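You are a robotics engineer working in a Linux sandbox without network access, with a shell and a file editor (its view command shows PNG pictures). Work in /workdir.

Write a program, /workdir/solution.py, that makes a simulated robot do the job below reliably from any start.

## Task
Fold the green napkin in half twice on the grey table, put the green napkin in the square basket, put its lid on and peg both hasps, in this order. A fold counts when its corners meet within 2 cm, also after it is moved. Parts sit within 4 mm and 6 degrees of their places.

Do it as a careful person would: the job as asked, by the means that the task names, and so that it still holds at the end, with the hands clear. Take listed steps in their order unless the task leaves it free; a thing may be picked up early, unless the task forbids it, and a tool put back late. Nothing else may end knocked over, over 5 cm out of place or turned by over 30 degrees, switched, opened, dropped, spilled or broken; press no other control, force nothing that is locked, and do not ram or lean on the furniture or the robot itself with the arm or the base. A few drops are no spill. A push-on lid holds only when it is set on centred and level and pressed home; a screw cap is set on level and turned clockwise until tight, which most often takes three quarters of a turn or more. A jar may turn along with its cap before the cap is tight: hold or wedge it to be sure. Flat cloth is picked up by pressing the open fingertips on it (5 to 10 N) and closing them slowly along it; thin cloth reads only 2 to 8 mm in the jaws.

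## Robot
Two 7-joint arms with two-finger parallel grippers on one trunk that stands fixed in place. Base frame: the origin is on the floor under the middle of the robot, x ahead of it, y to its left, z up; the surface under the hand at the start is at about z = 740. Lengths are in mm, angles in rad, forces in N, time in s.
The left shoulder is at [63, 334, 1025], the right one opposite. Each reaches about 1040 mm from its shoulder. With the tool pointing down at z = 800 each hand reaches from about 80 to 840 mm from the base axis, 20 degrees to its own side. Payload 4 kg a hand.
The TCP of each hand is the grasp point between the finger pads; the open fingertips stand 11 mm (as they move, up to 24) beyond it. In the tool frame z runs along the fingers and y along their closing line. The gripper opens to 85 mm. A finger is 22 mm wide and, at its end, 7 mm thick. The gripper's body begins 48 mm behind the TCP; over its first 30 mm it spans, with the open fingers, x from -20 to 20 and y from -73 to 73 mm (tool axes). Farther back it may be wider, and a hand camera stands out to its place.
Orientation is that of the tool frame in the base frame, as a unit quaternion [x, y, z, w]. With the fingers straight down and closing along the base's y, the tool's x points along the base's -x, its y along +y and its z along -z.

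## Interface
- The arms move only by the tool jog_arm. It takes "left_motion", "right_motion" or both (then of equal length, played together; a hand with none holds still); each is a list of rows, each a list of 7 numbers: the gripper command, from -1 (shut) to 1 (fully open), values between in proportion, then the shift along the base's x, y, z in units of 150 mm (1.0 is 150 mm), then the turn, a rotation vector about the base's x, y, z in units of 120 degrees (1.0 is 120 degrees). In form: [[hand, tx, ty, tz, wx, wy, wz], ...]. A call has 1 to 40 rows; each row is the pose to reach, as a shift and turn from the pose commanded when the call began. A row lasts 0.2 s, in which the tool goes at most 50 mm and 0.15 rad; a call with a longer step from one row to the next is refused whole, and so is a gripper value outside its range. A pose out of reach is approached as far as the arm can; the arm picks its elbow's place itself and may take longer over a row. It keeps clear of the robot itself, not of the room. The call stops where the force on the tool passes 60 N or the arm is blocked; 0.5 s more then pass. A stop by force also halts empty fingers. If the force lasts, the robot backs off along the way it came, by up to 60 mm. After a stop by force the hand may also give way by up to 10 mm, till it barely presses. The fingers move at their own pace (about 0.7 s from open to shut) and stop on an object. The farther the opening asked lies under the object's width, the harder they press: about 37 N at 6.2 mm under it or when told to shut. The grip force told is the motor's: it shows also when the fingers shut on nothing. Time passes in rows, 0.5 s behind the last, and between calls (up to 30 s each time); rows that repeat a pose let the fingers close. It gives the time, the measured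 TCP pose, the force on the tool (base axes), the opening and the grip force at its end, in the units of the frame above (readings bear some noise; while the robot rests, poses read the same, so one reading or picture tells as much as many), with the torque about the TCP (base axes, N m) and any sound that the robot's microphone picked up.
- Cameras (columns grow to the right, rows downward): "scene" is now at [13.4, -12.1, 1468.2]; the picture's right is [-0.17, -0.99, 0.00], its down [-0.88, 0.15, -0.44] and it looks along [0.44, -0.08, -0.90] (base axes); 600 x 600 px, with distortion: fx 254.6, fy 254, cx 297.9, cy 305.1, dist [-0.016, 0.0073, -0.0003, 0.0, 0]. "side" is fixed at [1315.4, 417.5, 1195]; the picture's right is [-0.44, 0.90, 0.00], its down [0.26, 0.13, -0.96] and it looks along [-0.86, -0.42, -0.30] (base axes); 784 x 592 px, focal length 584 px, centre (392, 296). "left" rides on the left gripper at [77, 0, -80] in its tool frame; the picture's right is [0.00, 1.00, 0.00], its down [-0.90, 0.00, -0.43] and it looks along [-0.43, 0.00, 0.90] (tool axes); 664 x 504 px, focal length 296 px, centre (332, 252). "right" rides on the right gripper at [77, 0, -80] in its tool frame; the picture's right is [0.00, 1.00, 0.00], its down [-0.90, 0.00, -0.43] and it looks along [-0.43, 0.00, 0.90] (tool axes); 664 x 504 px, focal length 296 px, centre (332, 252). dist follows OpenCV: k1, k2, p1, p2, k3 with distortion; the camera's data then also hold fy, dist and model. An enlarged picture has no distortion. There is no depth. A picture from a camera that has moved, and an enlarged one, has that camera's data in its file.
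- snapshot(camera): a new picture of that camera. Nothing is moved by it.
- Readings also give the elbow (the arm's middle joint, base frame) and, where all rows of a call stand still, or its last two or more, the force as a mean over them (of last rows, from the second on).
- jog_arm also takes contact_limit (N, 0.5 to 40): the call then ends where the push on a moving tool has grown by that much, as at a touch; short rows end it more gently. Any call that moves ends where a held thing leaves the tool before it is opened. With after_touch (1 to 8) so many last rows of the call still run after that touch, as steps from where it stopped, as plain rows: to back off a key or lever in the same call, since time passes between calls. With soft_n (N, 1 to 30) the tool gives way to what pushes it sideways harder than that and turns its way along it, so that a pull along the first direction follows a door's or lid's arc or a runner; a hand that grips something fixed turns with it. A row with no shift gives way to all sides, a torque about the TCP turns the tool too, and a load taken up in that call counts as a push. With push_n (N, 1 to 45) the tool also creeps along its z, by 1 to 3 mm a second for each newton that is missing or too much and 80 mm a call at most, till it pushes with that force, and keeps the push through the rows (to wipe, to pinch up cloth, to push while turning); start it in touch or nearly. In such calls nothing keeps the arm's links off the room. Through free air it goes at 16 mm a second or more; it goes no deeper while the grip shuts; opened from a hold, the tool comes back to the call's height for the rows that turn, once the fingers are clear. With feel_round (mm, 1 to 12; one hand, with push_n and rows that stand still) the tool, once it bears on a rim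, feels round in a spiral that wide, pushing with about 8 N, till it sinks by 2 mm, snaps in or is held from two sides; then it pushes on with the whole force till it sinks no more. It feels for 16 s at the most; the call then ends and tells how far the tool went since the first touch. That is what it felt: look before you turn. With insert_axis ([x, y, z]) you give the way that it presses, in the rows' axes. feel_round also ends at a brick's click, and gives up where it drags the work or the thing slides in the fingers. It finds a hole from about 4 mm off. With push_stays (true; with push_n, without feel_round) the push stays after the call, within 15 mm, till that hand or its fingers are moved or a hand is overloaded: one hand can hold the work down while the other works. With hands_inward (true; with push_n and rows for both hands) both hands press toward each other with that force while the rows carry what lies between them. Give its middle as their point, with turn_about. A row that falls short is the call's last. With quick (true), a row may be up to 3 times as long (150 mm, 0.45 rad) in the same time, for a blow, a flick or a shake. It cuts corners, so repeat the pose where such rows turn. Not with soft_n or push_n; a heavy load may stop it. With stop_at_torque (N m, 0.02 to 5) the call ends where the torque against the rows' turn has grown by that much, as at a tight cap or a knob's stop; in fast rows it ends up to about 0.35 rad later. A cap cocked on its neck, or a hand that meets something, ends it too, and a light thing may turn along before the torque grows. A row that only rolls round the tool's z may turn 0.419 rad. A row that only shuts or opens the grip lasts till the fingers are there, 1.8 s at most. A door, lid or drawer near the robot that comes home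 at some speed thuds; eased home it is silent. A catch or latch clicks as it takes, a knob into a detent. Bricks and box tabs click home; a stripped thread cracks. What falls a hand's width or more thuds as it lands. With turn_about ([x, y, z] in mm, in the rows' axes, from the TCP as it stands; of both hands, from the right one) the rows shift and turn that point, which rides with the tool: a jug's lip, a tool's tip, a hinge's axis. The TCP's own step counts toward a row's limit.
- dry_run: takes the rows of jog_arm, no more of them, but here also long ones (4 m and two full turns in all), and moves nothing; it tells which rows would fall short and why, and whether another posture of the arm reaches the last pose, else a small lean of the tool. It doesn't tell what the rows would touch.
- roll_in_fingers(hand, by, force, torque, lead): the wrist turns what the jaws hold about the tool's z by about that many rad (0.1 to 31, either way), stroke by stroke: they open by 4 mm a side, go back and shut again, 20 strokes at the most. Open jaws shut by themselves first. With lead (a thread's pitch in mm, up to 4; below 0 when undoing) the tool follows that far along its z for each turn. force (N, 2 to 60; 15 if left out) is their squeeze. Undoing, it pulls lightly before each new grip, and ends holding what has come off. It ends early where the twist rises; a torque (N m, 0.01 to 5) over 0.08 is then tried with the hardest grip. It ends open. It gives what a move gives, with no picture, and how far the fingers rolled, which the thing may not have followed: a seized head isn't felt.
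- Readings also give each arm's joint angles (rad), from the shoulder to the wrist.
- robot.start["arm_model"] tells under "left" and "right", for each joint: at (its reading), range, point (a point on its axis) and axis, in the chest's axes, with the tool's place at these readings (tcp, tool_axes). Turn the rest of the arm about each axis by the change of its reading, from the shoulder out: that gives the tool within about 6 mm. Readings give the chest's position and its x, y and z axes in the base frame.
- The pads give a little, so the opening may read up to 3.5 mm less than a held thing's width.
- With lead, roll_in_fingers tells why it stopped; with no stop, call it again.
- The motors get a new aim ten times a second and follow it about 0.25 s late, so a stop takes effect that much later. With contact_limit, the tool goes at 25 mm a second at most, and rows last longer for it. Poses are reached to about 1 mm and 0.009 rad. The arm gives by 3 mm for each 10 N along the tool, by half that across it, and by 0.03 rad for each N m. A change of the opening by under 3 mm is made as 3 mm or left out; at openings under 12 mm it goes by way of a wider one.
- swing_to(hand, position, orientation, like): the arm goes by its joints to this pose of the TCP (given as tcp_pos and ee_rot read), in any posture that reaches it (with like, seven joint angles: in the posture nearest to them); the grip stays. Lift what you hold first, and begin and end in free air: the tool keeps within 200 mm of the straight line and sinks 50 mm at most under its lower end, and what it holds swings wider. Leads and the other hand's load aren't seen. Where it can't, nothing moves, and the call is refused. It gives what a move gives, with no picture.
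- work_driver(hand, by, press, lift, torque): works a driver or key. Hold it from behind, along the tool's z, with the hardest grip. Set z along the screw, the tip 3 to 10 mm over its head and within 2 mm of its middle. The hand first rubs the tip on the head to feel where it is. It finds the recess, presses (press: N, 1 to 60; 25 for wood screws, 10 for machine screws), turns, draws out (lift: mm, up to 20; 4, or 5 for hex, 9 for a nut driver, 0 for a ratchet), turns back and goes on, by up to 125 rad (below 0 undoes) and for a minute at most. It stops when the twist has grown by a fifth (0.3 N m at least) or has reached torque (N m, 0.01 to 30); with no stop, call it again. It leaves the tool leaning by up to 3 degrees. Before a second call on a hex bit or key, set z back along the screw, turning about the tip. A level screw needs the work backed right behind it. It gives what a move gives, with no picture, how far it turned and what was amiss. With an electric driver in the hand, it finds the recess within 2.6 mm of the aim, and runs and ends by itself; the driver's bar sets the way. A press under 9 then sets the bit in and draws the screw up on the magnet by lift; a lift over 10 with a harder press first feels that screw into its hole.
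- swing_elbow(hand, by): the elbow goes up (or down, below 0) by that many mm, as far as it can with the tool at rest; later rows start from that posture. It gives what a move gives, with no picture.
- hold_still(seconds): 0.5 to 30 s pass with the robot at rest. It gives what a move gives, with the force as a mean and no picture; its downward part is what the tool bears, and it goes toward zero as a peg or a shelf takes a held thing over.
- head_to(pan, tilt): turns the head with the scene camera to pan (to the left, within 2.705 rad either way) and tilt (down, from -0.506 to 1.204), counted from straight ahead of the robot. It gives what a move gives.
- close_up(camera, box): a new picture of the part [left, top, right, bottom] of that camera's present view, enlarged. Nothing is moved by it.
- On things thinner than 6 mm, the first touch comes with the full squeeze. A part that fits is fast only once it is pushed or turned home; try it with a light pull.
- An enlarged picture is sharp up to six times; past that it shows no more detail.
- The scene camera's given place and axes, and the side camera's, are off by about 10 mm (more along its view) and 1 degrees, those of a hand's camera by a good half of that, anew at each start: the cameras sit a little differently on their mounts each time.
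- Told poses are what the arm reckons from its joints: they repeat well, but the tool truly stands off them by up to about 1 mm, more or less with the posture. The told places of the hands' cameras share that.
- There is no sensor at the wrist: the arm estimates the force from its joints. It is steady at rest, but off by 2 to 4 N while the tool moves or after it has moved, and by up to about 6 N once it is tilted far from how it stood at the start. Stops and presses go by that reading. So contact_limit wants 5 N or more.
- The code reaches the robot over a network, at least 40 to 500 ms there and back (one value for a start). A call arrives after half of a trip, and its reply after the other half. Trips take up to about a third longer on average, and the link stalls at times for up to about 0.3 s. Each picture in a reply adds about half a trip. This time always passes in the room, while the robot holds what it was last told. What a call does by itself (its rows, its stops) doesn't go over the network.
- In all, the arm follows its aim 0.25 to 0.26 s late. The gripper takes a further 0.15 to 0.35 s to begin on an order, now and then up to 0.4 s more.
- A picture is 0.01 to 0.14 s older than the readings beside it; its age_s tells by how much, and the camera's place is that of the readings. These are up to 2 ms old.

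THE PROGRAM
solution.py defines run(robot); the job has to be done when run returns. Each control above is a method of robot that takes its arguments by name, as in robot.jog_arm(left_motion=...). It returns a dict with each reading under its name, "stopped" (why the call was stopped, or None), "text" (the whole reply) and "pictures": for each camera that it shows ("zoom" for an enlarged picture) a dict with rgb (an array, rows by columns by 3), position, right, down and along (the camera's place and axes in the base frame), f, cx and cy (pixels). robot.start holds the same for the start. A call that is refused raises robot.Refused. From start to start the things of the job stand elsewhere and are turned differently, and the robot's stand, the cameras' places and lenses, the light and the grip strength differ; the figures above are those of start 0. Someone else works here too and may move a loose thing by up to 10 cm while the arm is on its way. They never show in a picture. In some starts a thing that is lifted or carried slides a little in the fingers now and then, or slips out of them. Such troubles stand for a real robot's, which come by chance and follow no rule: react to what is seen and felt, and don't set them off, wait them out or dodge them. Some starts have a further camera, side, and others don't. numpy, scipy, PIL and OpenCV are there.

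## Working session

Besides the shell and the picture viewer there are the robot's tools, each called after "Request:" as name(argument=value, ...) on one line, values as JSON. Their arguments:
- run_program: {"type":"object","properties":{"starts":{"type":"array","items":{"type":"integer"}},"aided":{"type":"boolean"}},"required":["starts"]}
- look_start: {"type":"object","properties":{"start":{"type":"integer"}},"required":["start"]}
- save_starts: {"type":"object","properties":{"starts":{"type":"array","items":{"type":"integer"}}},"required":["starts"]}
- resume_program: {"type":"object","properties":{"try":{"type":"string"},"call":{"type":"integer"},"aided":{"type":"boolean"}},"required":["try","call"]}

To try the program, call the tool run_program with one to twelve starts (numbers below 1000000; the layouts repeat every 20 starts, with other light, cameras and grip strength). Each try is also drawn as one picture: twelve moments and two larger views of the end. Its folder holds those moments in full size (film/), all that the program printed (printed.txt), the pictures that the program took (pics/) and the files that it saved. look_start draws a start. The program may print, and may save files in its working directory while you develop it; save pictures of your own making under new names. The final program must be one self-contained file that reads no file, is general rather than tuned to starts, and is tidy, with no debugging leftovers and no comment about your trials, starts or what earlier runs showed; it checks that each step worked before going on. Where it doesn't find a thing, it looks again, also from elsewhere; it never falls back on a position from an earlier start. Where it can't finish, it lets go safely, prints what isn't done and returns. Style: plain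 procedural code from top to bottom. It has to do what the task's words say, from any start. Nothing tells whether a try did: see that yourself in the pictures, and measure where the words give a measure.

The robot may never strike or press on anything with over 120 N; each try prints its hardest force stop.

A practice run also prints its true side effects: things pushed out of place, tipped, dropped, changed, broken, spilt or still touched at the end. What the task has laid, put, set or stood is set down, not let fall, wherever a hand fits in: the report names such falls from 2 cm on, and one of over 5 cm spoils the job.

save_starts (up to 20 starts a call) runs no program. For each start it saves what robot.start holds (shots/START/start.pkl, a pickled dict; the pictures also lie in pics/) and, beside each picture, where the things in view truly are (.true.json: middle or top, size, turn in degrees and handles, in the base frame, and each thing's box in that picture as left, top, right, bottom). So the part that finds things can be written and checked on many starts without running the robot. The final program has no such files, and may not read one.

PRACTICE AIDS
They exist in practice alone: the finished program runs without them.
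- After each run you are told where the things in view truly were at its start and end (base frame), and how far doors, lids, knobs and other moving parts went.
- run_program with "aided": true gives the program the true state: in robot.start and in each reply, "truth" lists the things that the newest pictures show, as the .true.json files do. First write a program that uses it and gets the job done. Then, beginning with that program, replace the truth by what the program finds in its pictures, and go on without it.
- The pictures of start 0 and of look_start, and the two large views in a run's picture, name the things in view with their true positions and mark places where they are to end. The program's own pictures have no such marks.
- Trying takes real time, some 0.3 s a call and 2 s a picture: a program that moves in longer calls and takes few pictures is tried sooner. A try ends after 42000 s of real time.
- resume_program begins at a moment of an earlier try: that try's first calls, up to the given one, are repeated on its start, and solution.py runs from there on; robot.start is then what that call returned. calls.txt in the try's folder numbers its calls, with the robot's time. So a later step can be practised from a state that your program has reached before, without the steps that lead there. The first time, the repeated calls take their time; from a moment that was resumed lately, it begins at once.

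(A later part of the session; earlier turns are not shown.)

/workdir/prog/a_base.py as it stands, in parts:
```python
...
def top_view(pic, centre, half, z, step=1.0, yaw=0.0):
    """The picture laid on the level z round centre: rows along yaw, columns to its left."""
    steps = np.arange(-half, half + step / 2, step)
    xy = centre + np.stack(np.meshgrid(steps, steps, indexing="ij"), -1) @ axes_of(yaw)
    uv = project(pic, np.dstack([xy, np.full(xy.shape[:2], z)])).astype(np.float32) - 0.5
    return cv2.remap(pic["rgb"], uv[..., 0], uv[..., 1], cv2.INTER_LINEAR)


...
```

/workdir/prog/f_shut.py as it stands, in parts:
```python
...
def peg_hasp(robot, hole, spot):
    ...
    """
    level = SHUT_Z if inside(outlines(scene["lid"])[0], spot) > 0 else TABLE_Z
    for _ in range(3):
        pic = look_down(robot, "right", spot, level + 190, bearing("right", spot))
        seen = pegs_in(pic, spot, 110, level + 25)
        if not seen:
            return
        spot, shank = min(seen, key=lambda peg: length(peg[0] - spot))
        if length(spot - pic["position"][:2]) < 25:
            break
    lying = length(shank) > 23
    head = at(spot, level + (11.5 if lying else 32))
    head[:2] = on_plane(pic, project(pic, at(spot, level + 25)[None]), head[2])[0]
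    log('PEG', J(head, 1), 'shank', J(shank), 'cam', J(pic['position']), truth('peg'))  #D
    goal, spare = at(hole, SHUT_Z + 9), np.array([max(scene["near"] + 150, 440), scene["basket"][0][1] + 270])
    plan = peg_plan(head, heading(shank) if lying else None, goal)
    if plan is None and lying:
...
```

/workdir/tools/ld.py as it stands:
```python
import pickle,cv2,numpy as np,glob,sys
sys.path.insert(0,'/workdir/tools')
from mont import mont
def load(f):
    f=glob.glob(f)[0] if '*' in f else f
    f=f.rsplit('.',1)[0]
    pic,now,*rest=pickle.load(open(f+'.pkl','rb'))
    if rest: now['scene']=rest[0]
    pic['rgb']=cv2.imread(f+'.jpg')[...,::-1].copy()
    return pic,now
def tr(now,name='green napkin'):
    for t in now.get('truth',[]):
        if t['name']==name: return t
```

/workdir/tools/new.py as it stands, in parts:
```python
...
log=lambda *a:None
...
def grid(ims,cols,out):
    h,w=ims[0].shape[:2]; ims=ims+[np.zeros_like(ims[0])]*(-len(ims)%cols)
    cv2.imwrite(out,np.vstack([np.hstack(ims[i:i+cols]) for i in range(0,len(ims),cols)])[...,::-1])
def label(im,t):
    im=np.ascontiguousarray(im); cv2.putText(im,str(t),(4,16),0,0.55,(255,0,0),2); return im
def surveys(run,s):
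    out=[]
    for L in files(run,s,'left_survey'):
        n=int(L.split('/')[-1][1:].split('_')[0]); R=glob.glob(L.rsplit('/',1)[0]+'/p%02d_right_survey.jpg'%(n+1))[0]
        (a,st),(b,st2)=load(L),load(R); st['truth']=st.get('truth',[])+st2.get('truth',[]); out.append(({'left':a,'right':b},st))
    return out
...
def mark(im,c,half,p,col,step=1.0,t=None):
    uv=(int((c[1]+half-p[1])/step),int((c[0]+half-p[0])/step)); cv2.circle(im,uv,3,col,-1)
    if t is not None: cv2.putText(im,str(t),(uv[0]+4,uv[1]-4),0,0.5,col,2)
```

View /workdir/v/a.jpg

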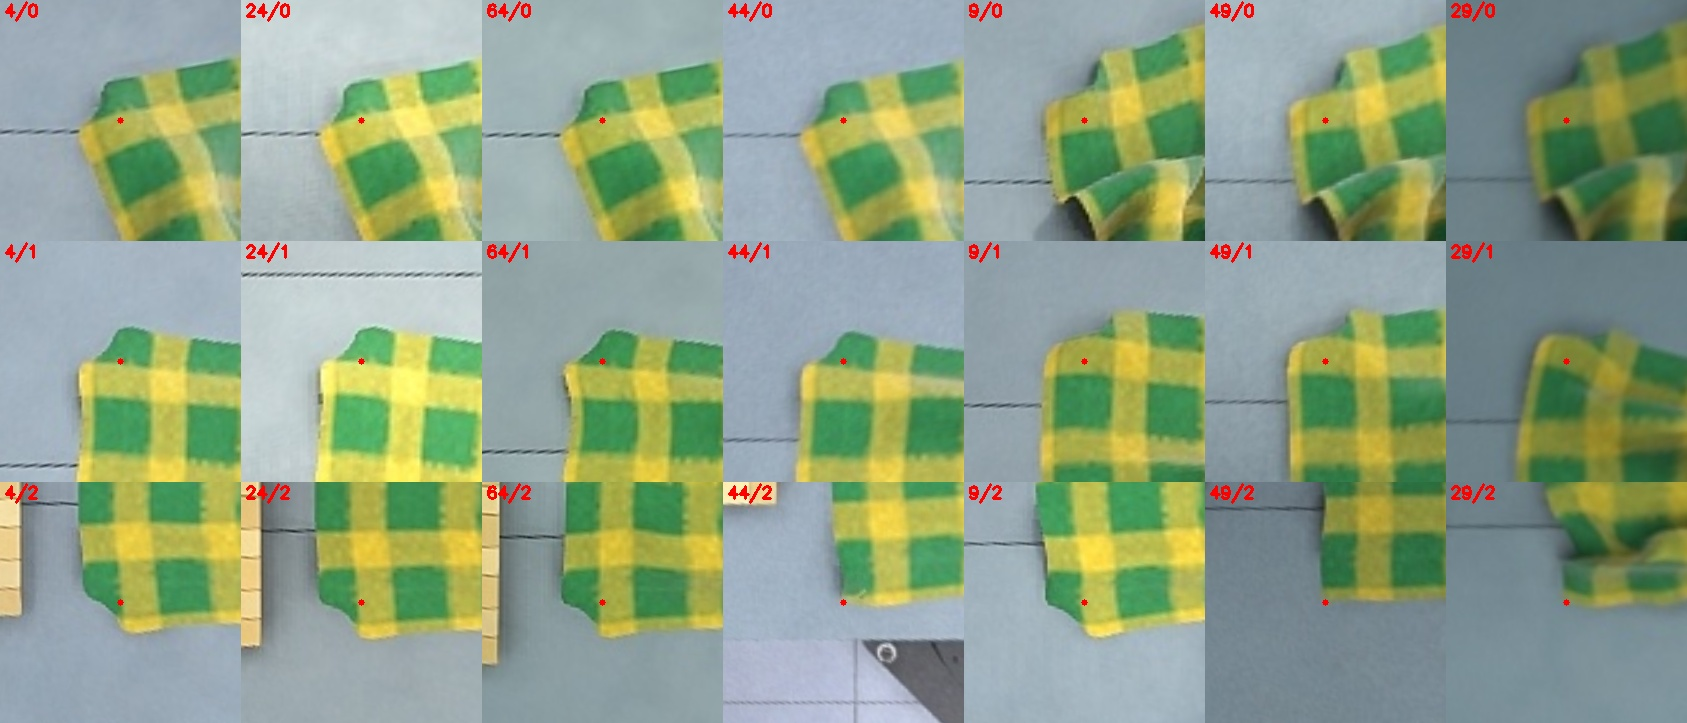

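```bash
cd /workdir; ls runs | grep -E "^03[234]" | tr '\n' ' '; grep -l "FIX\|fix" runs/033*/log.txt | head -20; for s in $(ls runs | grep ^033 | sed 's/.*start//'); do echo == $s; grep -E -i "fix|FLAT|ear" runs/033_start$s/log.txt | cut -c1-210 | head -12; done; ls src
```

```text
032_start0 032_start13 032_start26 032_start33 032_start4 032_start46 032_start53 032_start6 033_start0 033_start1 033_start10 033_start12 033_start13 033_start16 033_start19 033_start3 033_start4 033_start6 033_start8 033_start9 034_start0 runs/033_start0/log.txt
runs/033_start1/log.txt
runs/033_start10/log.txt
runs/033_start12/log.txt
runs/033_start13/log.txt
runs/033_start16/log.txt
runs/033_start19/log.txt
runs/033_start3/log.txt
runs/033_start4/log.txt
runs/033_start6/log.txt
runs/033_start8/log.txt
runs/033_start9/log.txt
== 0
layout {'k': 0, 'flip': 0, 'dwell': 3, 'fix': [(30, 44), (20, 50), (45, 50)], 'fixes': 0, 'scoop': (35, 0, 0), 'top': 825, 'tilt': 0.35}
MISFIT [-103. -191.  -95. -149.] stray 57.9 ears [19. 42. 62. 16.] area 0.285 [[649.0, 120.0], [726.0, -28.0], [538.0, -212.0], [440.0, -27.0]]
MISFIT [ -11.   -0.   28. -178.] stray 63.4 ears [10. 39. -1.  6.] area 0.767 [[699.0, 173.0], [723.0, -185.0], [373.0, -22.0], [353.0, 157.0]]
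MISFIT [ -9.  -7. -22.  -6.] stray 2.3 ears [ 6.  1. -1. 16.] area 0.937 [[676.0, 216.0], [680.0, -134.0], [344.0, -146.0], [327.0, 206.0]]
EARS [-1, 2, 0, 18]
    p13_left_fix [[325, -134, 742], [677, -131, 741], [660, 225, 741], [361, 198, 755]] 0.93 783.0
FIX 30 44 [-11.  35. -26.] 45.0
    p14_left_fix [[325, -134, 742], [677, -131, 741], [660, 225, 741], [360, 198, 755]] 0.93 783.0
FIX 30 44 [-12.  35. -26.] 45.0
    p15_left_fix [[325, -134, 742], [677, -131, 741], [660, 225, 741], [360, 198, 755]] 0.93 783.0
FIX 30 44 [-12.  35. -26.] 45.0
MISFIT [-13.  -6.  -7. -17.] stray 2.6 ears [ 5.  3.  4. 11.] area 0.937 [[662.0, 224.0], [679.0, -128.0], [329.0, -139.0], [317.0, 203.0]]
== 1
layout {'k': 1, 'flip': 1, 'dwell': 0, 'fix': [(30, 44), (20, 50), (45, 50)], 'fixes': 0, 'scoop': (35, 0, 0), 'top': 845, 'tilt': 0.35}
MISFIT [-128. -172. -170. -142.] stray 57.4 ears [43.  7. -1. 80.] area 0.253 [[739.0, 114.0], [655.0, -52.0], [476.0, 7.0], [532.0, 216.0]]
MISFIT [-143.   -7.  -68.   -8.] stray 18.4 ears [ 1.  1. 15.  2.] area 0.696 [[583.0, 267.0], [578.0, -84.0], [289.0, -76.0], [368.0, 265.0]]
MISFIT [-12.   1. -19. -13.] stray 2.2 ears [ 7.  0. -0.  3.] area 0.940 [[708.0, 259.0], [713.0, -100.0], [374.0, -115.0], [363.0, 230.0]]
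EARS [4, 3, 4, 0]
MISFIT [  0. -10.  -1.  -5.] stray 3.2 ears [ 6. -2.  4.  5.] area 0.960 [[637.0, 261.0], [642.0, 92.0], [464.0, 77.0], [458.0, 251.0]]
== 10
layout {'k': 10, 'flip': 1, 'dwell': 0, 'fix': [(30, 44), (20, 50), (45, 50)], 'fixes': 3, 'scoop': (40, 5, 0), 'top': 845, 'tilt': 0.55}
MISFIT [-154. -129. -145. -169.] stray 48.2 ears [46. 11.  6. 70.] area 0.274 [[719.0, 131.0], [680.0, -95.0], [471.0, -55.0], [514.0, 129.0]]
MISFIT [-85.  -8. -45. -55.] stray 8.6 ears [ 1.  9. 13. 16.] area 0.732 [[604.0, 212.0], [641.0, -136.0], [329.0, -121.0], [332.0, 182.0]]
MISFIT [-14.  -2.  -4. -10.] stray 2.4 ears [ 2.  1.  6. 20.] area 0.952 [[705.0, 205.0], [713.0, -150.0], [359.0, -148.0], [362.0, 200.0]]
EARS [0, 1, 5, 21]
    p13_left_fix [[689, 217, 742], [707, -140, 741], [355, -133, 741], [389, 189, 765]] 0.93 783.0
FIX 30 44 [-22.  37. -15.] 46.0
    p14_left_fix [[689, 217, 742], [707, -140, 741], [355, -133, 741], [389, 188, 765]] 0.93 783.0
FIX 30 44 [-23.  36. -16.] 45.0
    p15_left_fix [[689, 217, 742], [707, -140, 741], [355, -133, 741], [389, 188, 765]] 0.93 783.0
FIX 30 44 [-23.  36. -16.] 45.0
MISFIT [-13.   1.  -5. -31.] stray 4.8 ears [ 5.  3.  5. 19.] area 0.928 [[694.0, 217.0], [706.0, -142.0], [353.0, -138.0], [350.0, 189.0]]
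== 12
layout {'k': 12, 'flip': 0, 'dwell': 3, 'fix': [(30, 44), (20, 50), (45, 50)], 'fixes': 4, 'scoop': (40, 5, 0), 'top': 830, 'tilt': 0.35}
MISFIT [-114. -145. -147. -123.] stray 106.5 ears [ 29.  19.   4. 122.] area 0.250 [[720.0, 143.0], [596.0, -30.0], [443.0, 115.0], [555.0, 322.0]]
MISFIT [-19. -64. -10. -46.] stray 16.1 ears [-1.  4.  4. 34.] area 0.793 [[725.0, 276.0], [697.0, -16.0], [351.0, 20.0], [390.0, 329.0]]
MISFIT [-19. -68.  -7. -32.] stray 16.4 ears [-1.  6.  6. 45.] area 0.800 [[717.0, 280.0], [700.0, -9.0], [349.0, 9.0], [382.0, 334.0]]
MISFIT [-21.  -2. -23. -13.] stray 20.5 ears [ 2. 19.  6.  7.] area 0.896 [[734.0, 318.0], [734.0, -38.0], [399.0, -33.0], [397.0, 312.0]]
MISFIT [-12.   0. -13.  -2.] stray 1.5 ears [ 4. 13.  3.  2.] area 0.959 [[682.0, 323.0], [703.0, -34.0], [359.0, -60.0], [337.0, 295.0]]
EARS [4, 20, 1, 1]
    p21_right_fix [[705, 297, 743], [349, 275, 741], [385, -77, 741], [682, -29, 776]] 0.92 794.0
FIX 20 50 [ 21. -31.   0.] 38.0
    p22_right_fix [[705, 297, 743], [349, 275, 741], [385, -77, 741], [682, -29, 776]] 0.92 793.0
FIX 20 50 [ 19. -32.  -1.] 37.0
    p23_right_fix [[705, 297, 743], [349, 275, 741], [385, -77, 741], [682, -29, 776]] 0.92 793.0
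== 13
layout {'k': 13, 'flip': 1, 'dwell': 0, 'fix': [(30, 44), (20, 50), (45, 50)], 'fixes': 4, 'scoop': (50, 0, 1), 'top': 825, 'tilt': 0.35}
MISFIT [-144. -163. -125. -134.] stray 73.2 ears [22. 11. 18. 79.] area 0.292 [[710.0, 49.0], [619.0, -123.0], [421.0, 1.0], [546.0, 186.0]]
MISFIT [-103.  -35.  -25.  -35.] stray 10.7 ears [24.  4.  4. 19.] area 0.715 [[591.0, 258.0], [667.0, -55.0], [341.0, -121.0], [342.0, 202.0]]
MISFIT [  80. -315.  -12.  -14.] stray 111.1 ears [ 1.  1. 10. 14.] area 0.728 [[654.0, -27.0], [659.0, -70.0], [315.0, -107.0], [304.0, 237.0]]
MISFIT [ -6.  -8. -14.  -2.] stray 1.7 ears [ 5.  2.  6. -0.] area 0.957 [[678.0, 242.0], [683.0, -108.0], [339.0, -121.0], [326.0, 234.0]]
EARS [7, 3, 1, 1]
MISFIT [ 5. -4. -4. -4.] stray 3.6 ears [9. 1. 5. 1.] area 0.976 [[633.0, 249.0], [633.0, 74.0], [458.0, 67.0], [449.0, 242.0]]
== 16
layout {'k': 16, 'flip': 0, 'dwell': 3, 'fix': [(30, 44), (20, 50), (45, 50)], 'fixes': 5, 'scoop': (50, 0, 1), 'top': 845, 'tilt': 0.55}
MISFIT [-160. -176. -132. -150.] stray 38.5 ears [32. 17. 15. 57.] area 0.257 [[682.0, 143.0], [624.0, -30.0], [413.0, 53.0], [509.0, 238.0]]
MISFIT [-70. -81. -47. -92.] stray 18.6 ears [-5.  5.  4. 11.] area 0.624 [[701.0, 274.0], [677.0, -2.0], [368.0, 29.0], [413.0, 291.0]]
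MISFIT [ -9. -71. -11. -12.] stray 18.3 ears [ 3.  4.  6. -1.] area 0.847 [[662.0, 258.0], [622.0, -25.0], [276.0, -50.0], [315.0, 293.0]]
MISFIT [-13. -12. -11.  -1.] stray 2.3 ears [5. 5. 0. 6.] area 0.944 [[652.0, 310.0], [656.0, -35.0], [309.0, -43.0], [307.0, 313.0]]
EARS [4, 0, 1, 2]
MISFIT [ 1. -4. -6. -3.] stray 8.9 ears [10.  5.  4.  4.] area 0.957 [[634.0, 324.0], [635.0, 149.0], [463.0, 135.0], [455.0, 310.0]]
== 19
layout {'k': 19, 'flip': 1, 'dwell': 0, 'fix': [(30, 44), (20, 50), (45, 50)], 'fixes': 5, 'scoop': (50, 0, 1), 'top': 830, 'tilt': 0.55}
MISFIT [-136. -117. -159. -132.] stray 65.6 ears [50.  8. -1. 84.] area 0.296 [[748.0, 38.0], [643.0, -179.0], [466.0, -88.0], [543.0, 124.0]]
MISFIT [-38. -18. -82. -31.] stray 12.1 ears [ 5.  0. -6. 17.] area 0.771 [[631.0, 68.0], [611.0, -272.0], [335.0, -263.0], [311.0, 63.0]]
MISFIT [-10.  -0. -12.  -6.] stray 2.4 ears [ 5. -1.  3.  7.] area 0.957 [[715.0, 85.0], [728.0, -272.0], [383.0, -293.0], [368.0, 58.0]]
EARS [2, 3, 3, -1]
MISFIT [ 5. -6. -0. -8.] stray 1.4 ears [12.  2.  4.  3.] area 0.970 [[636.0, 93.0], [637.0, -80.0], [459.0, -91.0], [452.0, 80.0]]
== 3
layout {'k': 3, 'flip': 0, 'dwell': 3, 'fix': [(30, 44), (20, 50), (45, 50)], 'fixes': 1, 'scoop': (35, 0, 0), 'top': 830, 'tilt': 0.55}
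MISFIT [-131. -153. -133. -127.] stray 83.6 ears [ 30.  21.  18. 106.] area 0.280 [[677.0, 117.0], [607.0, -76.0], [409.0, 30.0], [490.0, 246.0]]
MISFIT [-132. -168. -133. -136.] stray 74.2 ears [ 7. 21. 91.  8.] area 0.269 [[611.0, 193.0], [657.0, 8.0], [476.0, -126.0], [412.0, 87.0]]
MISFIT [-33. -70. -50. -61.] stray 65.3 ears [ 8. 22. 79. 10.] area 0.617 [[675.0, 207.0], [729.0, -76.0], [423.0, -103.0], [350.0, 186.0]]
MISFIT [-41.  -5. -15. -12.] stray 10.4 ears [23.  1. -2. 24.] area 0.883 [[609.0, 282.0], [636.0, -70.0], [294.0, -95.0], [294.0, 251.0]]
MISFIT [ -7. -11.  -8.  -3.] stray 2.0 ears [7. 6. 4. 2.] area 0.956 [[647.0, 236.0], [649.0, -111.0], [298.0, -106.0], [296.0, 248.0]]
EARS [2, 0, 1, 0]
MISFIT [ 0. -7. -3.  1.] stray 4.1 ears [0. 1. 4. 6.] area 0.976 [[631.0, 253.0], [638.0, 81.0], [462.0, 69.0], [452.0, 249.0]]
== 4
layout {'k': 4, 'flip': 1, 'dwell': 0, 'fix': [(30, 44), (20, 50), (45, 50)], 'fixes': 1, 'scoop': (48, 0, 0), 'top': 825, 'tilt': 0.55}
MISFIT [-143. -110. -130. -131.] stray 69.6 ears [31. 19.  8. 92.] area 0.323 [[691.0, 124.0], [643.0, -120.0], [423.0, -58.0], [480.0, 162.0]]
MISFIT [-160. -114. -146. -139.] stray 62.9 ears [20. 14.  9. 84.] area 0.299 [[675.0, 126.0], [627.0, -114.0], [422.0, -59.0], [478.0, 152.0]]
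MISFIT [ -69. -194.  -24.  -13.] stray 16.4 ears [ 2.  1. 16.  7.] area 0.568 [[628.0, 208.0], [620.0, 44.0], [329.0, -120.0], [339.0, 225.0]]
MISFIT [ -9. -94. -14. -70.] stray 2.9 ears [ 2. -1.  7.  1.] area 0.744 [[658.0, 230.0], [656.0, -33.0], [312.0, -53.0], [309.0, 234.0]]
MISFIT [-72. -32. -50.  -2.] stray 20.6 ears [30.  1.  1.  3.] area 0.777 [[565.0, 333.0], [661.0, 21.0], [367.0, -73.0], [286.0, 274.0]]
MISFIT [ -49.  -73.  -10. -164.] stray 40.3 ears [ 5.  0. 59. 52.] area 0.469 [[703.0, 120.0], [671.0, -164.0], [327.0, -114.0], [399.0, 67.0]]
MISFIT [ -63. -215.  -80.   51.] stray 39.8 ears [28. 51.  4. 10.] area 0.467 [[571.0, 171.0], [584.0, 28.0], [339.0, -103.0], [309.0, 306.0]]
MISFIT [-113.  -23.  -15.  -88.] stray 42.4 ears [ 1. -0.  4. 51.] area 0.623 [[717.0, 281.0], [711.0, -54.0], [377.0, 24.0], [471.0, 277.0]]
== 6
layout {'k': 6, 'flip': 0, 'dwell': 3, 'fix': [(30, 44), (20, 50), (45, 50)], 'fixes': 2, 'scoop': (48, 0, 0), 'top': 845, 'tilt': 0.35}
MISFIT [-107. -155.  -68. -147.] stray 81.2 ears [ 9. 57. 99. 20.] area 0.321 [[585.0, 56.0], [627.0, -142.0], [348.0, -219.0], [343.0, -9.0]]
MISFIT [-17. -90. -67. -66.] stray 88.1 ears [ 2. 10. 80. 25.] area 0.549 [[698.0, 138.0], [686.0, -130.0], [395.0, -135.0], [358.0, 155.0]]
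MISFIT [   3.   -6. -268.   83.] stray 104.8 ears [ 5.  2.  1. 41.] area 0.793 [[595.0, 194.0], [567.0, -158.0], [478.0, -150.0], [235.0, 217.0]]
MISFIT [-12.  -8. -16.  -3.] stray 3.6 ears [1. 4. 7. 4.] area 0.946 [[689.0, 205.0], [678.0, -145.0], [336.0, -139.0], [343.0, 216.0]]
EARS [4, 2, 1, 4]
MISFIT [ -2.   4.  -5. -16.] stray 10.6 ears [18.  1.  2.  4.] area 0.935 [[633.0, 223.0], [633.0, 40.0], [459.0, 40.0], [457.0, 202.0]]
== 8
layout {'k': 8, 'flip': 1, 'dwell': 0, 'fix': [(30, 44), (20, 50), (45, 50)], 'fixes': 2, 'scoop': (48, 0, 0), 'top': 830, 'tilt': 0.35}
MISFIT [-150. -154. -144.  -94.] stray 58.3 ears [44. -1. 13. 70.] area 0.313 [[619.0, 77.0], [491.0, -82.0], [289.0, -14.0], [448.0, 196.0]]
MISFIT [-54. -20. -80. -42.] stray 18.9 ears [ 4. 40.  4.  8.] area 0.722 [[624.0, 164.0], [591.0, -173.0], [315.0, -143.0], [320.0, 173.0]]
MISFIT [ -21. -105.   -6.  -36.] stray 3.1 ears [16. -3.  3.  6.] area 0.767 [[656.0, 177.0], [649.0, -76.0], [302.0, -134.0], [319.0, 187.0]]
MISFIT [-19.  -3. -10.  -3.] stray 3.8 ears [ 3.  4.  0. 11.] area 0.947 [[660.0, 212.0], [658.0, -143.0], [311.0, -143.0], [322.0, 212.0]]
EARS [0, 7, 0, 17]
    p16_left_fix [[294, -122, 741], [342, 176, 741], [651, 218, 741], [649, -133, 741]] 0.92 787.0
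FIX 45 50 [ 282. -285.  -41.] 403.0
    p17_left_fix [[294, -122, 741], [345, 178, 741], [651, 218, 741], [649, -133, 741]] 0.92 787.0
FIX 45 50 [ 282. -285.  -41.] 403.0
    p18_left_fix [[294, -122, 741], [345, 178, 741], [651, 218, 741], [649, -133, 741]] 0.92 787.0
FIX 45 50 [ 282. -285.  -41.] 403.0
== 9
layout {'k': 9, 'flip': 0, 'dwell': 3, 'fix': [(30, 44), (20, 50), (45, 50)], 'fixes': 3, 'scoop': (40, 5, 0), 'top': 825, 'tilt': 0.55}
MISFIT [-114. -124. -141. -108.] stray 90.7 ears [ 33.  14.  25. 114.] area 0.305 [[742.0, 57.0], [624.0, -145.0], [443.0, -27.0], [545.0, 201.0]]
MISFIT [ -13.   -5.   34. -218.] stray 68.7 ears [15. 21. -1.  4.] area 0.727 [[666.0, 220.0], [691.0, -132.0], [345.0, 53.0], [323.0, 190.0]]
MISFIT [-31.  -5. -12.  -6.] stray 2.6 ears [4. 1. 3. 1.] area 0.925 [[648.0, 264.0], [679.0, -88.0], [334.0, -116.0], [323.0, 236.0]]
MISFIT [ -6.  -8. -13.  -2.] stray 2.4 ears [14.  5.  4.  3.] area 0.957 [[677.0, 225.0], [676.0, -125.0], [331.0, -121.0], [325.0, 235.0]]
EARS [17, 6, 3, 3]
    p19_left_fix [[354, 250, 741], [337, -106, 741], [693, -99, 741], [655, 216, 779]] 0.91 795.0
FIX 30 44 [23. 36.  1.] 43.0
    p20_left_fix [[354, 250, 741], [337, -106, 741], [693, -99, 741], [655, 216, 779]] 0.91 795.0
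FIX 30 44 [23. 36.  0.] 43.0
    p21_left_fix [[354, 250, 741], [337, -106, 741], [693, -99, 741], [655, 216, 779]] 0.91 795.0
FIX 30 44 [23. 36.  0.] 43.0
cals.py
chain.py
chain2.py
chain3.py
cloth.py
cloth2.py
cloth3.py
cloth4.py
cloth5.py
dbg.py
exp1.py
exp10.py
exp11.py
exp12.py
exp13.py
exp14.py
exp15.py
exp16.py
exp17.py
exp18.py
exp19.py
exp2.py
exp20.py
exp21.py
exp22.py
exp23.py
exp24.py
exp25.py
exp26.py
exp3.py
exp4.py
exp5.py
exp6.py
exp7.py
exp8.py
exp9.py
lib0.py
lib1.py
lib2.py
lib3.py
```

```bash
cd /workdir; for s in 0 10 12 8 9 4; do echo == $s; grep -E "EARS|FIX|_fix|HOLD|PINCH|pinch" runs/033_start$s/log.txt | cut -c1-160 | uniq | head -30; done; grep -ln "'FIX'" src/*; grep -n -A28 "def fix" src/chain3.py src/cloth5.py | head -90
```

```text
== 0
HOLD {'middle': [617.7, -21.94], 'span': 207.78, 'line': 1.3, 'inward': [], 'hands': ('left', 'right')} 1.0
PINCH t=42.9 wall=158 l [646.1, 79.6, 766.0] F[0, -3, 1] w2.1 g37 q3 -0.1 q7 -1.8 | r [589.0, -122.9, 768.7] F[0, 0, -1] w2.1 g37 q3 0.0 q7 -2.2
HOLD {'middle': [525.27, 128.52], 'span': 312.52, 'line': 0.05, 'inward': ['right'], 'hands': ('left', 'right')} -1.0
PINCH t=73.0 wall=411 l [682.2, 136.2, 766.0] F[1, -4, 3] w2.1 g30 q3 -0.3 q7 -0.5 | r [367.5, 120.3, 766.2] F[0, -1, -1] w2.1 g37 q3 -0.3 q7 -1.2
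EARS [-1, 2, 0, 18]
PINCH t=103.7 wall=652 l [374.2, 162.0, 765.2] F[0, -2, 9] w1.2 g37 q3 -0.3 q7 -0.3 | r [479.7, -108.2, 1049.4] F[-1, 0, 0] w49.7 g0 q3 0.1 q7 -2.0
    p13_left_fix [[325, -134, 742], [677, -131, 741], [660, 225, 741], [361, 198, 755]] 0.93 783.0
FIX 30 44 [-11.  35. -26.] 45.0
    p14_left_fix [[325, -134, 742], [677, -131, 741], [660, 225, 741], [360, 198, 755]] 0.93 783.0
FIX 30 44 [-12.  35. -26.] 45.0
    p15_left_fix [[325, -134, 742], [677, -131, 741], [660, 225, 741], [360, 198, 755]] 0.93 783.0
FIX 30 44 [-12.  35. -26.] 45.0
EARS [0, 2, 0, 3]
PINCH t=129.4 wall=850 l [485.2, 195.0, 768.4] F[-1, -2, 0] w2.1 g37 q3 -0.0 q7 -1.9 | r [499.7, -114.4, 767.9] F[1, 0, 0] w2.1 g37 q3 0.0 q7 -1.9
== 10
HOLD {'middle': [635.62, 22.56], 'span': 187.0, 'line': 1.65, 'inward': [], 'hands': ('left', 'right')} -1.0
PINCH t=44.5 wall=170 l [628.2, 116.7, 768.2] F[1, 0, 1] w1.7 g35 q3 -0.1 q7 -2.1 | r [643.4, -71.8, 767.5] F[0, 2, 2] w2.9 g35 q3 -0.1 q7 -1.9
HOLD {'middle': [586.82, 38.75], 'span': 322.0, 'line': 1.66, 'inward': [], 'hands': ('left', 'right')} 1.0
PINCH t=70.9 wall=393 l [573.1, 199.7, 768.2] F[0, 0, 0] w2.0 g35 q3 -0.0 q7 -1.9 | r [601.5, -122.6, 767.3] F[1, 3, 0] w2.0 g35 q3 0.0 q7 -1.8
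EARS [0, 1, 5, 21]
PINCH t=98.5 wall=609 l [412.9, 149.6, 765.0] F[0, 0, 10] w1.2 g29 q3 -0.3 q7 -0.1 | r [479.9, -101.8, 1050.1] F[0, 3, 1] w49.9 g0 q3 0.1 q7 -2.0
    p13_left_fix [[689, 217, 742], [707, -140, 741], [355, -133, 741], [389, 189, 765]] 0.93 783.0
FIX 30 44 [-22.  37. -15.] 46.0
    p14_left_fix [[689, 217, 742], [707, -140, 741], [355, -133, 741], [389, 188, 765]] 0.93 783.0
FIX 30 44 [-23.  36. -16.] 45.0
    p15_left_fix [[689, 217, 742], [707, -140, 741], [355, -133, 741], [389, 188, 765]] 0.93 783.0
FIX 30 44 [-23.  36. -16.] 45.0
HOLD {'middle': [529.68, -100.23], 'span': 319.01, 'line': 3.12, 'inward': ['left'], 'hands': ('left', 'right')} -1.0
PINCH t=127.3 wall=818 l [370.0, -96.4, 768.5] F[-1, 2, 1] w2.3 g35 q3 -0.3 q7 -1.2 | r [689.9, -103.0, 767.0] F[1, 3, 2] w2.0 g34 q3 -0.2 q7 -0.4
EARS [12, 2, 4, 0]
PINCH t=160.0 wall=1063 l [610.9, 203.4, 764.8] F[0, 0, 10] w0.0 g17 q3 -0.1 q7 -1.2 | r [479.0, -101.1, 1049.8] F[0, 3, 1] w49.6 g0 q3 0.1 q7 -2.0
    p21_left_fix [[689, -92, 741], [335, -135, 741], [311, 218, 741], [642, 241, 757]] 0.96 760.0
FIX 20 50 [ 34.  36. -22.] 54.0
    p22_left_fix [[689, -92, 741], [335, -135, 741], [311, 218, 741], [642, 241, 757]] 0.96 760.0
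FIX 20 50 [ 34.  36. -22.] 54.0
    p23_left_fix [[689, -92, 741], [335, -135, 741], [311, 218, 741], [642, 241, 757]] 0.96 760.0
FIX 20 50 [ 34.  36. -22.] 54.0
EARS [5, 5, 2, 1]
PINCH t=185.7 wall=1204 l [467.0, 210.9, 769.5] F[0, 1, 1] w2.0 g35 q3 0.0 q7 -1.9 | r [509.4, -99.5, 769.6] F[0, 4, 2] w2.0 g35 q3 0.1 q7 -1.8
== 12
HOLD {'middle': [617.44, 108.47], 'span': 179.81, 'line': 1.32, 'inward': [], 'hands': ('left', 'right')} 1.0
PINCH t=52.9 wall=213 l [640.5, 195.6, 767.4] F[1, 0, 3] w1.9 g36 q3 -0.1 q7 -1.6 | r [594.6, 20.3, 765.3] F[1, -2, 2] w1.9 g9 q3 -0.1 q7 -2.4
HOLD {'middle': [521.84, 44.2], 'span': 299.11, 'line': 3.05, 'inward': ['left'], 'hands': ('left', 'right')} -1.0
PINCH t=86.7 wall=482 l [371.1, 58.5, 771.4] F[0, 0, 2] w1.9 g36 q3 -0.3 q7 -1.0 | r [670.0, 29.7, 765.4] F[0, -2, 0] w0.0 g29 q3 -0.3 q7 -0.7
HOLD {'middle': [519.16, 42.93], 'span': 293.04, 'line': 3.11, 'inward': ['left'], 'hands': ('left', 'right')} -1.0
PINCH t=113.5 wall=664 l [372.0, 48.1, 768.9] F[0, 1, 1] w1.9 g36 q3 -0.3 q7 -1.1 | r [666.0, 37.2, 765.1] F[-1, -3, 2] w2.2 g4 q3 -0.3 q7 -0.7
HOLD {'middle': [697.57, 147.52], 'span': 320.01, 'line': 1.55, 'inward': [], 'hands': ('left', 'right')} 1.0
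PINCH t=165.1 wall=1115 l [700.4, 307.9, 769.4] F[-1, 1, 2] w1.9 g36 q3 -0.1 q7 -1.6 | r [695.6, -11.7, 765.5] F[-2, -1, 2] w1.9 g36 q3 0.0 q7 -2.0
EARS [4, 20, 1, 1]
PINCH t=194.8 wall=1362 l [480.1, 278.6, 1050.0] F[0, 2, 3] w49.6 g0 q3 -0.1 q7 -1.7 | r [667.2, 5.2, 764.9] F[-1, -3, 9] w1.9 g36 q3 -0.0 q7 -1.2
    p21_right_fix [[705, 297, 743], [349, 275, 741], [385, -77, 741], [682, -29, 776]] 0.92 794.0
FIX 20 50 [ 21. -31.   0.] 38.0
    p22_right_fix [[705, 297, 743], [349, 275, 741], [385, -77, 741], [682, -29, 776]] 0.92 793.0
FIX 20 50 [ 19. -32.  -1.] 37.0
    p23_right_fix [[705, 297, 743], [349, 275, 741], [385, -77, 741], [682, -29, 776]] 0.92 793.0
FIX 20 50 [ 19. -32.  -1.] 37.0
HOLD {'middle': [406.27, 103.44], 'span': 327.01, 'line': 1.66, 'inward': [], 'hands': ('left', 'right')} -1.0
PINCH t=223.8 wall=1590 l [390.9, 267.1, 771.0] F[-1, 2, 2] w1.9 g36 q3 -0.0 q7 -1.8 | r [421.1, -59.5, 768.0] F[0, -1, 1] w1.9 g36 q3 0.1 q7 -2.0
== 8
HOLD {'middle': [496.92, 30.3], 'span': 200.3, 'line': 1.24, 'inward': [], 'hands': ('left', 'right')} -1.0
PINCH t=44.3 wall=160 l [528.5, 125.7, 768.9] F[-1, 1, 1] w2.0 g38 q3 -0.3 q7 -1.8 | r [463.7, -65.3, 768.1] F[0, 0, 0] w2.4 g29 q3 0.0 q7 -2.4
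HOLD {'middle': [467.96, 130.21], 'span': 283.0, 'line': -0.01, 'inward': ['right'], 'hands': ('left', 'right')} -1.0
PINCH t=74.2 wall=415 l [609.3, 128.3, 766.9] F[0, 1, 0] w2.0 g38 q3 -0.4 q7 -0.6 | r [326.7, 131.4, 767.9] F[1, 2, 0] w3.2 g27 q3 -0.2 q7 -1.3
HOLD {'middle': [476.25, 146.44], 'span': 305.32, 'line': -0.02, 'inward': ['right'], 'hands': ('left', 'right')} -1.0
PINCH t=112.3 wall=758 l [629.3, 143.6, 767.9] F[-2, 1, 0] w2.0 g38 q3 -0.4 q7 -0.6 | r [323.6, 148.8, 767.8] F[-1, 2, 0] w2.0 g38 q3 -0.2 q7 -1.3
EARS [0, 7, 0, 17]
PINCH t=144.1 wall=1007 l [368.3, 150.4, 765.4] F[-1, 1, 10] w0.8 g33 q3 -0.5 q7 -0.4 | r [479.6, -104.8, 1049.9] F[-1, 0, -1] w50.4 g0 q3 0.1 q7 -2.0
    p16_left_fix [[294, -122, 741], [342, 176, 741], [651, 218, 741], [649, -133, 741]] 0.92 787.0
FIX 45 50 [ 282. -285.  -41.] 403.0
    p17_left_fix [[294, -122, 741], [345, 178, 741], [651, 218, 741], [649, -133, 741]] 0.92 787.0
FIX 45 50 [ 282. -285.  -41.] 403.0
    p18_left_fix [[294, -122, 741], [345, 178, 741], [651, 218, 741], [649, -133, 741]] 0.92 787.0
FIX 45 50 [ 282. -285.  -41.] 403.0
EARS [1, 6, 0, 18]
PINCH t=172.5 wall=1164 l [361.4, 175.2, 765.4] F[-2, 0, 9] w1.6 g38 q3 -0.4 q7 -0.3 | r [479.4, -105.5, 1050.8] F[0, 1, 0] w50.4 g0 q3 0.1 q7 -2.0
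    p21_left_fix [[282, -105, 741], [342, 213, 776], [642, 227, 741], [638, -126, 741]] 0.92 794.0
FIX 30 44 [ 279. -303.  -42.] 414.0
    p22_left_fix [[282, -105, 741], [342, 213, 776], [642, 227, 741], [638, -126, 741]] 0.92 794.0
FIX 30 44 [ 279. -303.  -42.] 414.0
    p23_left_fix [[282, -105, 741], [342, 213, 776], [642, 227, 741], [638, -126, 741]] 0.92 794.0
FIX 30 44 [ 279. -303.  -42.] 414.0
EARS [0, 6, 0, 4]
PINCH t=200.3 wall=1360 l [468.8, 211.1, 769.3] F[-1, 1, 0] w2.0 g38 q3 -0.1 q7 -1.9 | r [461.3, -100.3, 767.8] F[-2, 0, -1] w2.0 g38 q3 0.1 q7 -2.0
== 9
HOLD {'middle': [635.03, -0.29], 'span': 197.06, 'line': 1.3, 'inward': [], 'hands': ('left', 'right')} 1.0
PINCH t=44.0 wall=145 l [661.7, 95.7, 767.6] F[0, 0, 1] w2.9 g20 q3 0.1 q7 -1.6 | r [608.7, -95.8, 766.5] F[1, 2, 0] w2.2 g26 q3 0.0 q7 -2.2
HOLD {'middle': [492.78, 168.15], 'span': 307.0, 'line': 0.08, 'inward': ['right'], 'hands': ('left', 'right')} -1.0
PINCH t=76.1 wall=407 l [646.2, 180.4, 767.4] F[2, -1, 2] w2.2 g26 q3 -0.1 q7 -0.4 | r [338.8, 154.9, 768.7] F[1, 1, 1] w2.2 g25 q3 -0.3 q7 -1.3
HOLD {'middle': [503.66, -63.01], 'span': 315.0, 'line': 3.22, 'inward': ['left'], 'hands': ('left', 'right')} -1.0
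PINCH t=113.5 wall=701 l [347.1, -76.3, 768.1] F[1, 0, 0] w2.2 g26 q3 -0.1 q7 -1.2 | r [660.9, -50.8, 765.8] F[2, 0, 3] w2.2 g26 q3 -0.2 q7 -0.4
EARS [17, 6, 3, 3]
PINCH t=157.3 wall=1080 l [635.8, 179.4, 764.9] F[1, 0, 10] w1.4 g25 q3 0.0 q7 -1.0 | r [479.4, -78.0, 1050.1] F[0, 0, 2] w50.4 g0 q3 0.1 q7 -2.1
    p19_left_fix [[354, 250, 741], [337, -106, 741], [693, -99, 741], [655, 216, 779]] 0.91 795.0
FIX 30 44 [23. 36.  1.] 43.0
    p20_left_fix [[354, 250, 741], [337, -106, 741], [693, -99, 741], [655, 216, 779]] 0.91 795.0
FIX 30 44 [23. 36.  0.] 43.0
    p21_left_fix [[354, 250, 741], [337, -106, 741], [693, -99, 741], [655, 216, 779]] 0.91 795.0
FIX 30 44 [23. 36.  0.] 43.0
HOLD {'middle': [514.76, -64.88], 'span': 316.01, 'line': 3.15, 'inward': ['left'], 'hands': ('left', 'right')} -1.0
PINCH t=185.8 wall=1263 l [356.5, -65.6, 768.2] F[0, 0, 1] w2.2 g26 q3 -0.2 q7 -1.1 | r [673.9, -62.7, 766.0] F[1, 2, 3] w2.5 g26 q3 -0.2 q7 -0.5
== 4
HOLD {'middle': [616.99, 14.99], 'span': 202.0, 'line': 1.46, 'inward': [], 'hands': ('left', 'right')} -1.0
PINCH t=41.0 wall=139 l [627.4, 117.0, 766.9] F[0, -1, -1] w0.0 g21 q3 0.2 q7 -1.7 | r [605.8, -86.5, 767.4] F[-1, 1, 0] w2.0 g27 q3 0.0 q7 -2.1
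HOLD {'middle': [611.79, 21.58], 'span': 197.02, 'line': 1.46, 'inward': [], 'hands': ('left', 'right')} -1.0
PINCH t=58.9 wall=261 l [623.1, 119.1, 765.8] F[-1, 0, 1] w2.0 g27 q3 0.2 q7 -1.6 | r [601.6, -76.8, 767.0] F[-2, 0, 1] w2.0 g28 q3 0.0 q7 -2.1
HOLD {'middle': [485.91, 177.13], 'span': 249.01, 'line': -0.06, 'inward': ['right'], 'hands': ('left', 'right')} -1.0
PINCH t=86.3 wall=514 l [610.9, 170.1, 766.7] F[0, 1, -1] w2.0 g28 q3 -0.0 q7 -0.2 | r [360.6, 185.0, 769.8] F[0, 2, 2] w2.3 g18 q3 -0.2 q7 -1.3
HOLD {'middle': [483.23, -2.75], 'span': 315.01, 'line': 3.17, 'inward': ['left'], 'hands': ('left', 'right')} -1.0
PINCH t=122.3 wall=872 l [325.2, -7.8, 768.5] F[2, 0, -2] w2.9 g4 q3 -0.0 q7 -1.1 | r [642.0, 1.7, 766.3] F[-1, 0, 1] w2.0 g28 q3 -0.0 q7 -0.5
HOLD {'middle': [505.76, 5.5], 'span': 287.03, 'line': 3.45, 'inward': ['left'], 'hands': ('left', 'right')} -1.0
PINCH t=157.0 wall=1142 l [367.5, -37.8, 767.0] F[0, -1, -1] w11.2 g27 q3 -0.1 q7 -1.3 | r [642.3, 49.6, 765.8] F[-1, 2, 0] w2.0 g20 q3 -0.3 q7 -0.3
HOLD {'middle': [529.42, 14.49], 'span': 319.1, 'line': 0.44, 'inward': ['right'], 'hands': ('left', 'right')} -1.0
PINCH t=192.2 wall=1448 l [674.8, 81.6, 766.3] F[0, 0, 2] w2.3 g28 q3 -0.1 q7 -0.8 | r [384.0, -52.9, 768.8] F[-2, 2, 0] w2.0 g28 q3 -0.3 q7 -0.7
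HOLD {'middle': [448.03, 169.28], 'span': 264.0, 'line': 2.56, 'inward': ['left'], 'hands': ('left', 'right')} 1.0
PINCH t=224.8 wall=1715 l [336.7, 242.1, 770.6] F[2, 0, 1] w3.2 g28 q3 -0.1 q7 -0.0 | r [558.7, 96.5, 767.8] F[0, 1, 0] w2.0 g28 q3 -0.1 q7 -1.3
src/cloth5.py
```

```bash
cd /workdir; cat > /tmp/a.py <<'E'
exec(open('/workdir/tools/new.py').read())
ims=[]
for s,ks in ((69,range(0,14)),(10,range(0,14))):
    S=surveys('046',s)
    for k in ks:
        if k>=len(S): ims.append(np.zeros((240,240,3),np.uint8)); continue
        v,st=S[k]
        T=[t for t in st['truth'] if 'napkin' in t['name']][0]; c=np.array(T['own_corners'][3],float)
        h='left' if c[1]>st['scene']['lane'] else 'right'
        im=np.ascontiguousarray(top_view(v[h],c[:2],60,743,0.5)[::-1,::-1])[:240,:240].copy(); mark(im,c[:2],60,c,(255,0,0),0.5)
        ims.append(label(im,'%d/%d t%d z%d'%(s,k,st['t'],c[2]-740)))
grid(ims,7,'/workdir/v/a.jpg')
E
python /tmp/a.py
```

```text
(no output)
```

View /workdir/v/a.jpg

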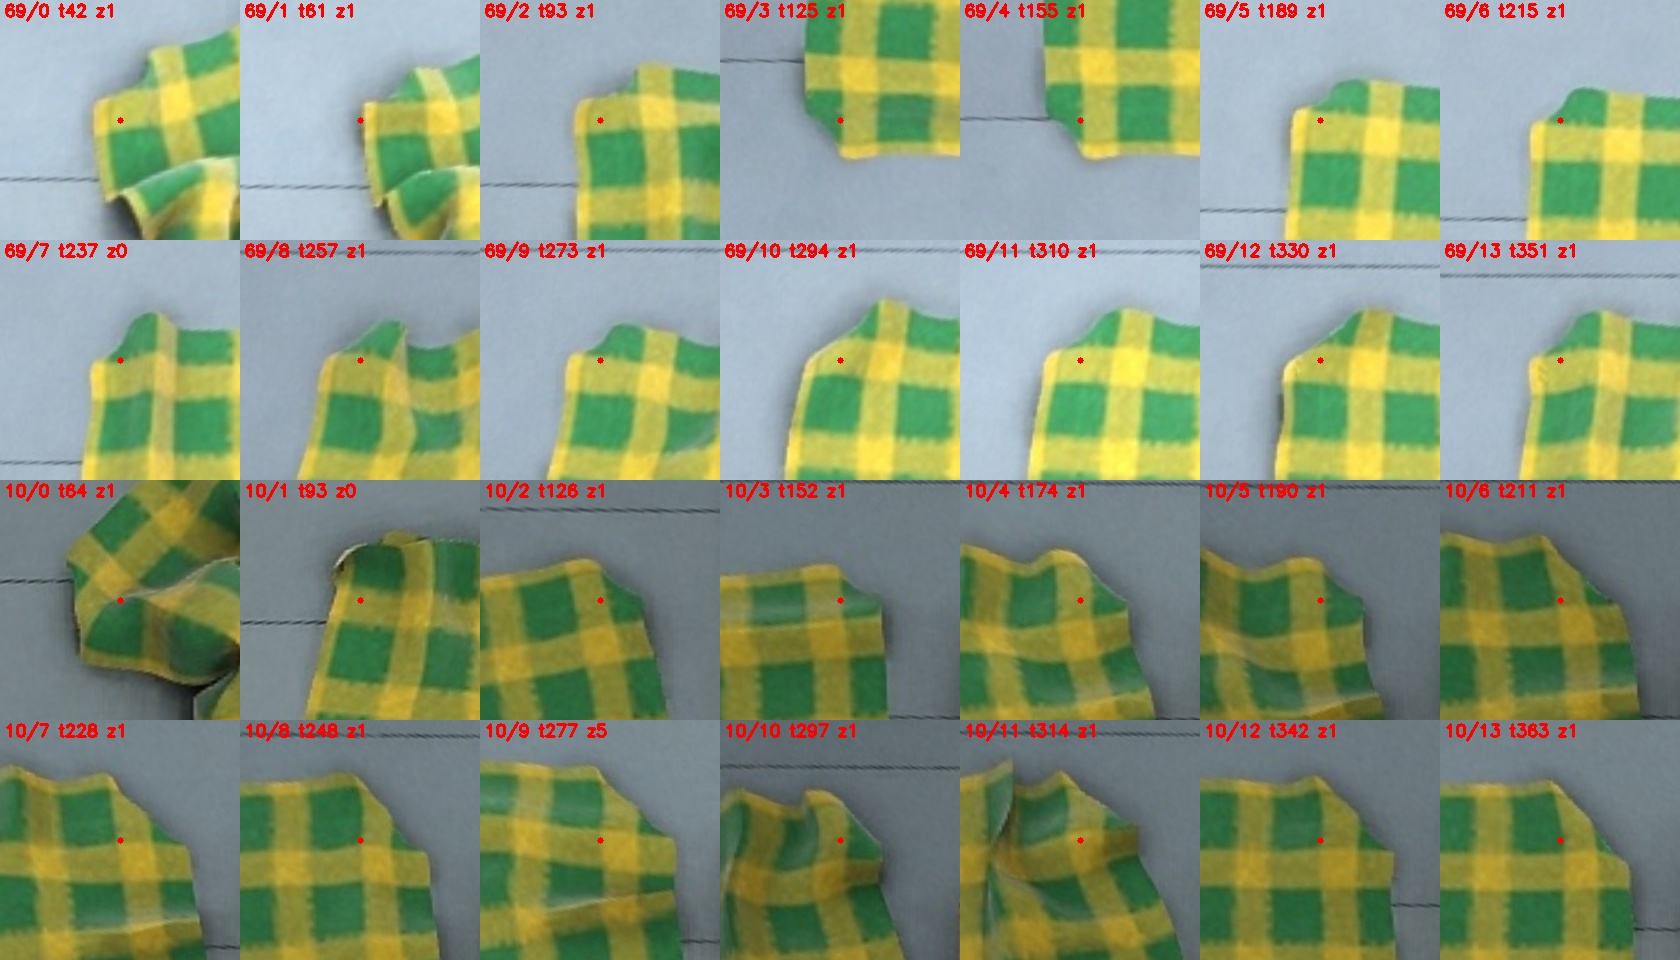

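```bash
cd /workdir; sed -n 1,60p prog/b_see.py | head -70; cat > /tmp/a.py <<'E'
exec(open('/workdir/tools/new.py').read())
ims=[]
for s in (4,24,64,9,0,10):
    L=open(f'/workdir/runs/046_start{s}/log.txt').read().split('\n')
    m=None
    for l in L:
        if ' FIX ' in l: m=l.split('FIX')[1].replace("'",'').replace(' ','')
        if '## fixup' in l and 'cross' not in m:
            n=int(l.split('fixup p')[1].split()[0]); f=glob.glob(f'/workdir/runs/046_start{s}/p{n:02d}_*fixup.jpg')[0]
            pic,st=load(f); T=tr(st); c=np.array(T['own_corners'][3],float)
            d=c-pic['position']; u=pic['cx']+pic['f']*(d@pic['right'])/(d@pic['along']); v=pic['cy']+pic['f']*(d@pic['down'])/(d@pic['along'])
            im=pic['rgb'].copy(); cv2.circle(im,(int(u),int(v)),4,(255,0,0),-1)
            ims.append(label(cv2.resize(im[110:504,130:534],(330,322)),'%d %s z%d'%(s,m,c[2]-740)))
grid(ims[:20],5,'/workdir/v/a.jpg')
E
python /tmp/a.py
```

```text
# ---------------------------------------------------------------- finding the basket, the lid and the pegs

def is_tan(red, blue):
    return (red > 0.98) & (red < 1.8) & (blue > 0.48) & (blue < 0.85) & (red - blue > 0.2)


def is_brown(red, blue):
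    return (red > 1.3) & (red < 1.85) & (red + blue > 2.1)


def plaited_in(pic, guess, top):
    """Fits a plaited square at the level top. Gives its (middle, way to a hasp), its side and the share of its edge seen."""
    red, blue = tints(pic, guess, 320, top)
    tan = cv2.GaussianBlur(is_tan(red, blue).astype(np.float32), (0, 0), 2.5)
    best = -np.inf
    for yaw in np.radians(np.arange(0, 90, 3)):
        inner, edge, outer = (paint((131, 131), [rectangle(65, yaw, side / 3, side / 3)]).astype(np.float32) for side in (190, BASKET, 275))
        scores = cv2.matchTemplate(tan[2::3, 2::3], 2 * edge - inner - outer, cv2.TM_CCORR)
        if scores.max() > best:
            best, fit = scores.max(), [*(3 * np.array(np.unravel_index(scores.argmax(), scores.shape)) + 197), yaw, BASKET]

    def misses(fit):
        along = np.r_[-110:-25:4, 26:111:4]
        points = np.concatenate([fit[:2] + np.c_[np.full(len(along), fit[3] / 2), along] @ axes_of(fit[2] + k * np.pi / 2) for k in range(4)])
        return map_coordinates(tan, points.T, order=1) - 0.5

    fit = least_squares(misses, fit, loss="cauchy", f_scale=0.15, x_scale=[1, 1, 0.01, 1]).x
    brown = is_brown(red, blue)
    hasps = [(paint(brown.shape, [rectangle(fit[:2], yaw, 2 * HASP + 34, 34)]) & brown).sum() for yaw in (fit[2], fit[2] + np.pi / 2)]
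    yaw = nearest(fit[2] + np.argmax(hasps) * np.pi / 2, 0, np.pi)
    return (guess + fit[:2] - 320, yaw), fit[3], np.mean(np.abs(misses(fit)) < 0.25)


def is_red(red, blue):
    return (red > 1.8) & (blue > 0.72)


def middle_of(patch):
    moments = cv2.moments(patch.astype(np.float32))
    return np.array([moments["m10"], moments["m01"]]) / moments["m00"]


def knob_in(pic, guess, z):
    """The middle of the round brown patch that has plaiting all round it, or None."""
    red, blue = tints(pic, guess, 160, z, 0.5)
    for patch in patches(opened(is_brown(red, blue), 8), guess, 0.5):
        if 250 < area(patch) < 1300:
            ring = 2 * (middle_of(patch) + 34 * unit(np.arange(0, 2 * np.pi, 0.2)).T - guess + 160)
            if map_coordinates(is_tan(red, blue).astype(float), ring.T, order=0).mean() > 0.85:
                return middle_of(patch)
    return None


def pegs_in(pic, centre, half, z):
    """For each red peg, the middle of its head at the level z and the way from there to the end of its shank."""
    red, blue = tints(pic, centre, half, z, 0.5)
    pegs = []
    for patch in patches(opened(is_red(red, blue), 4), centre, 0.5):
```

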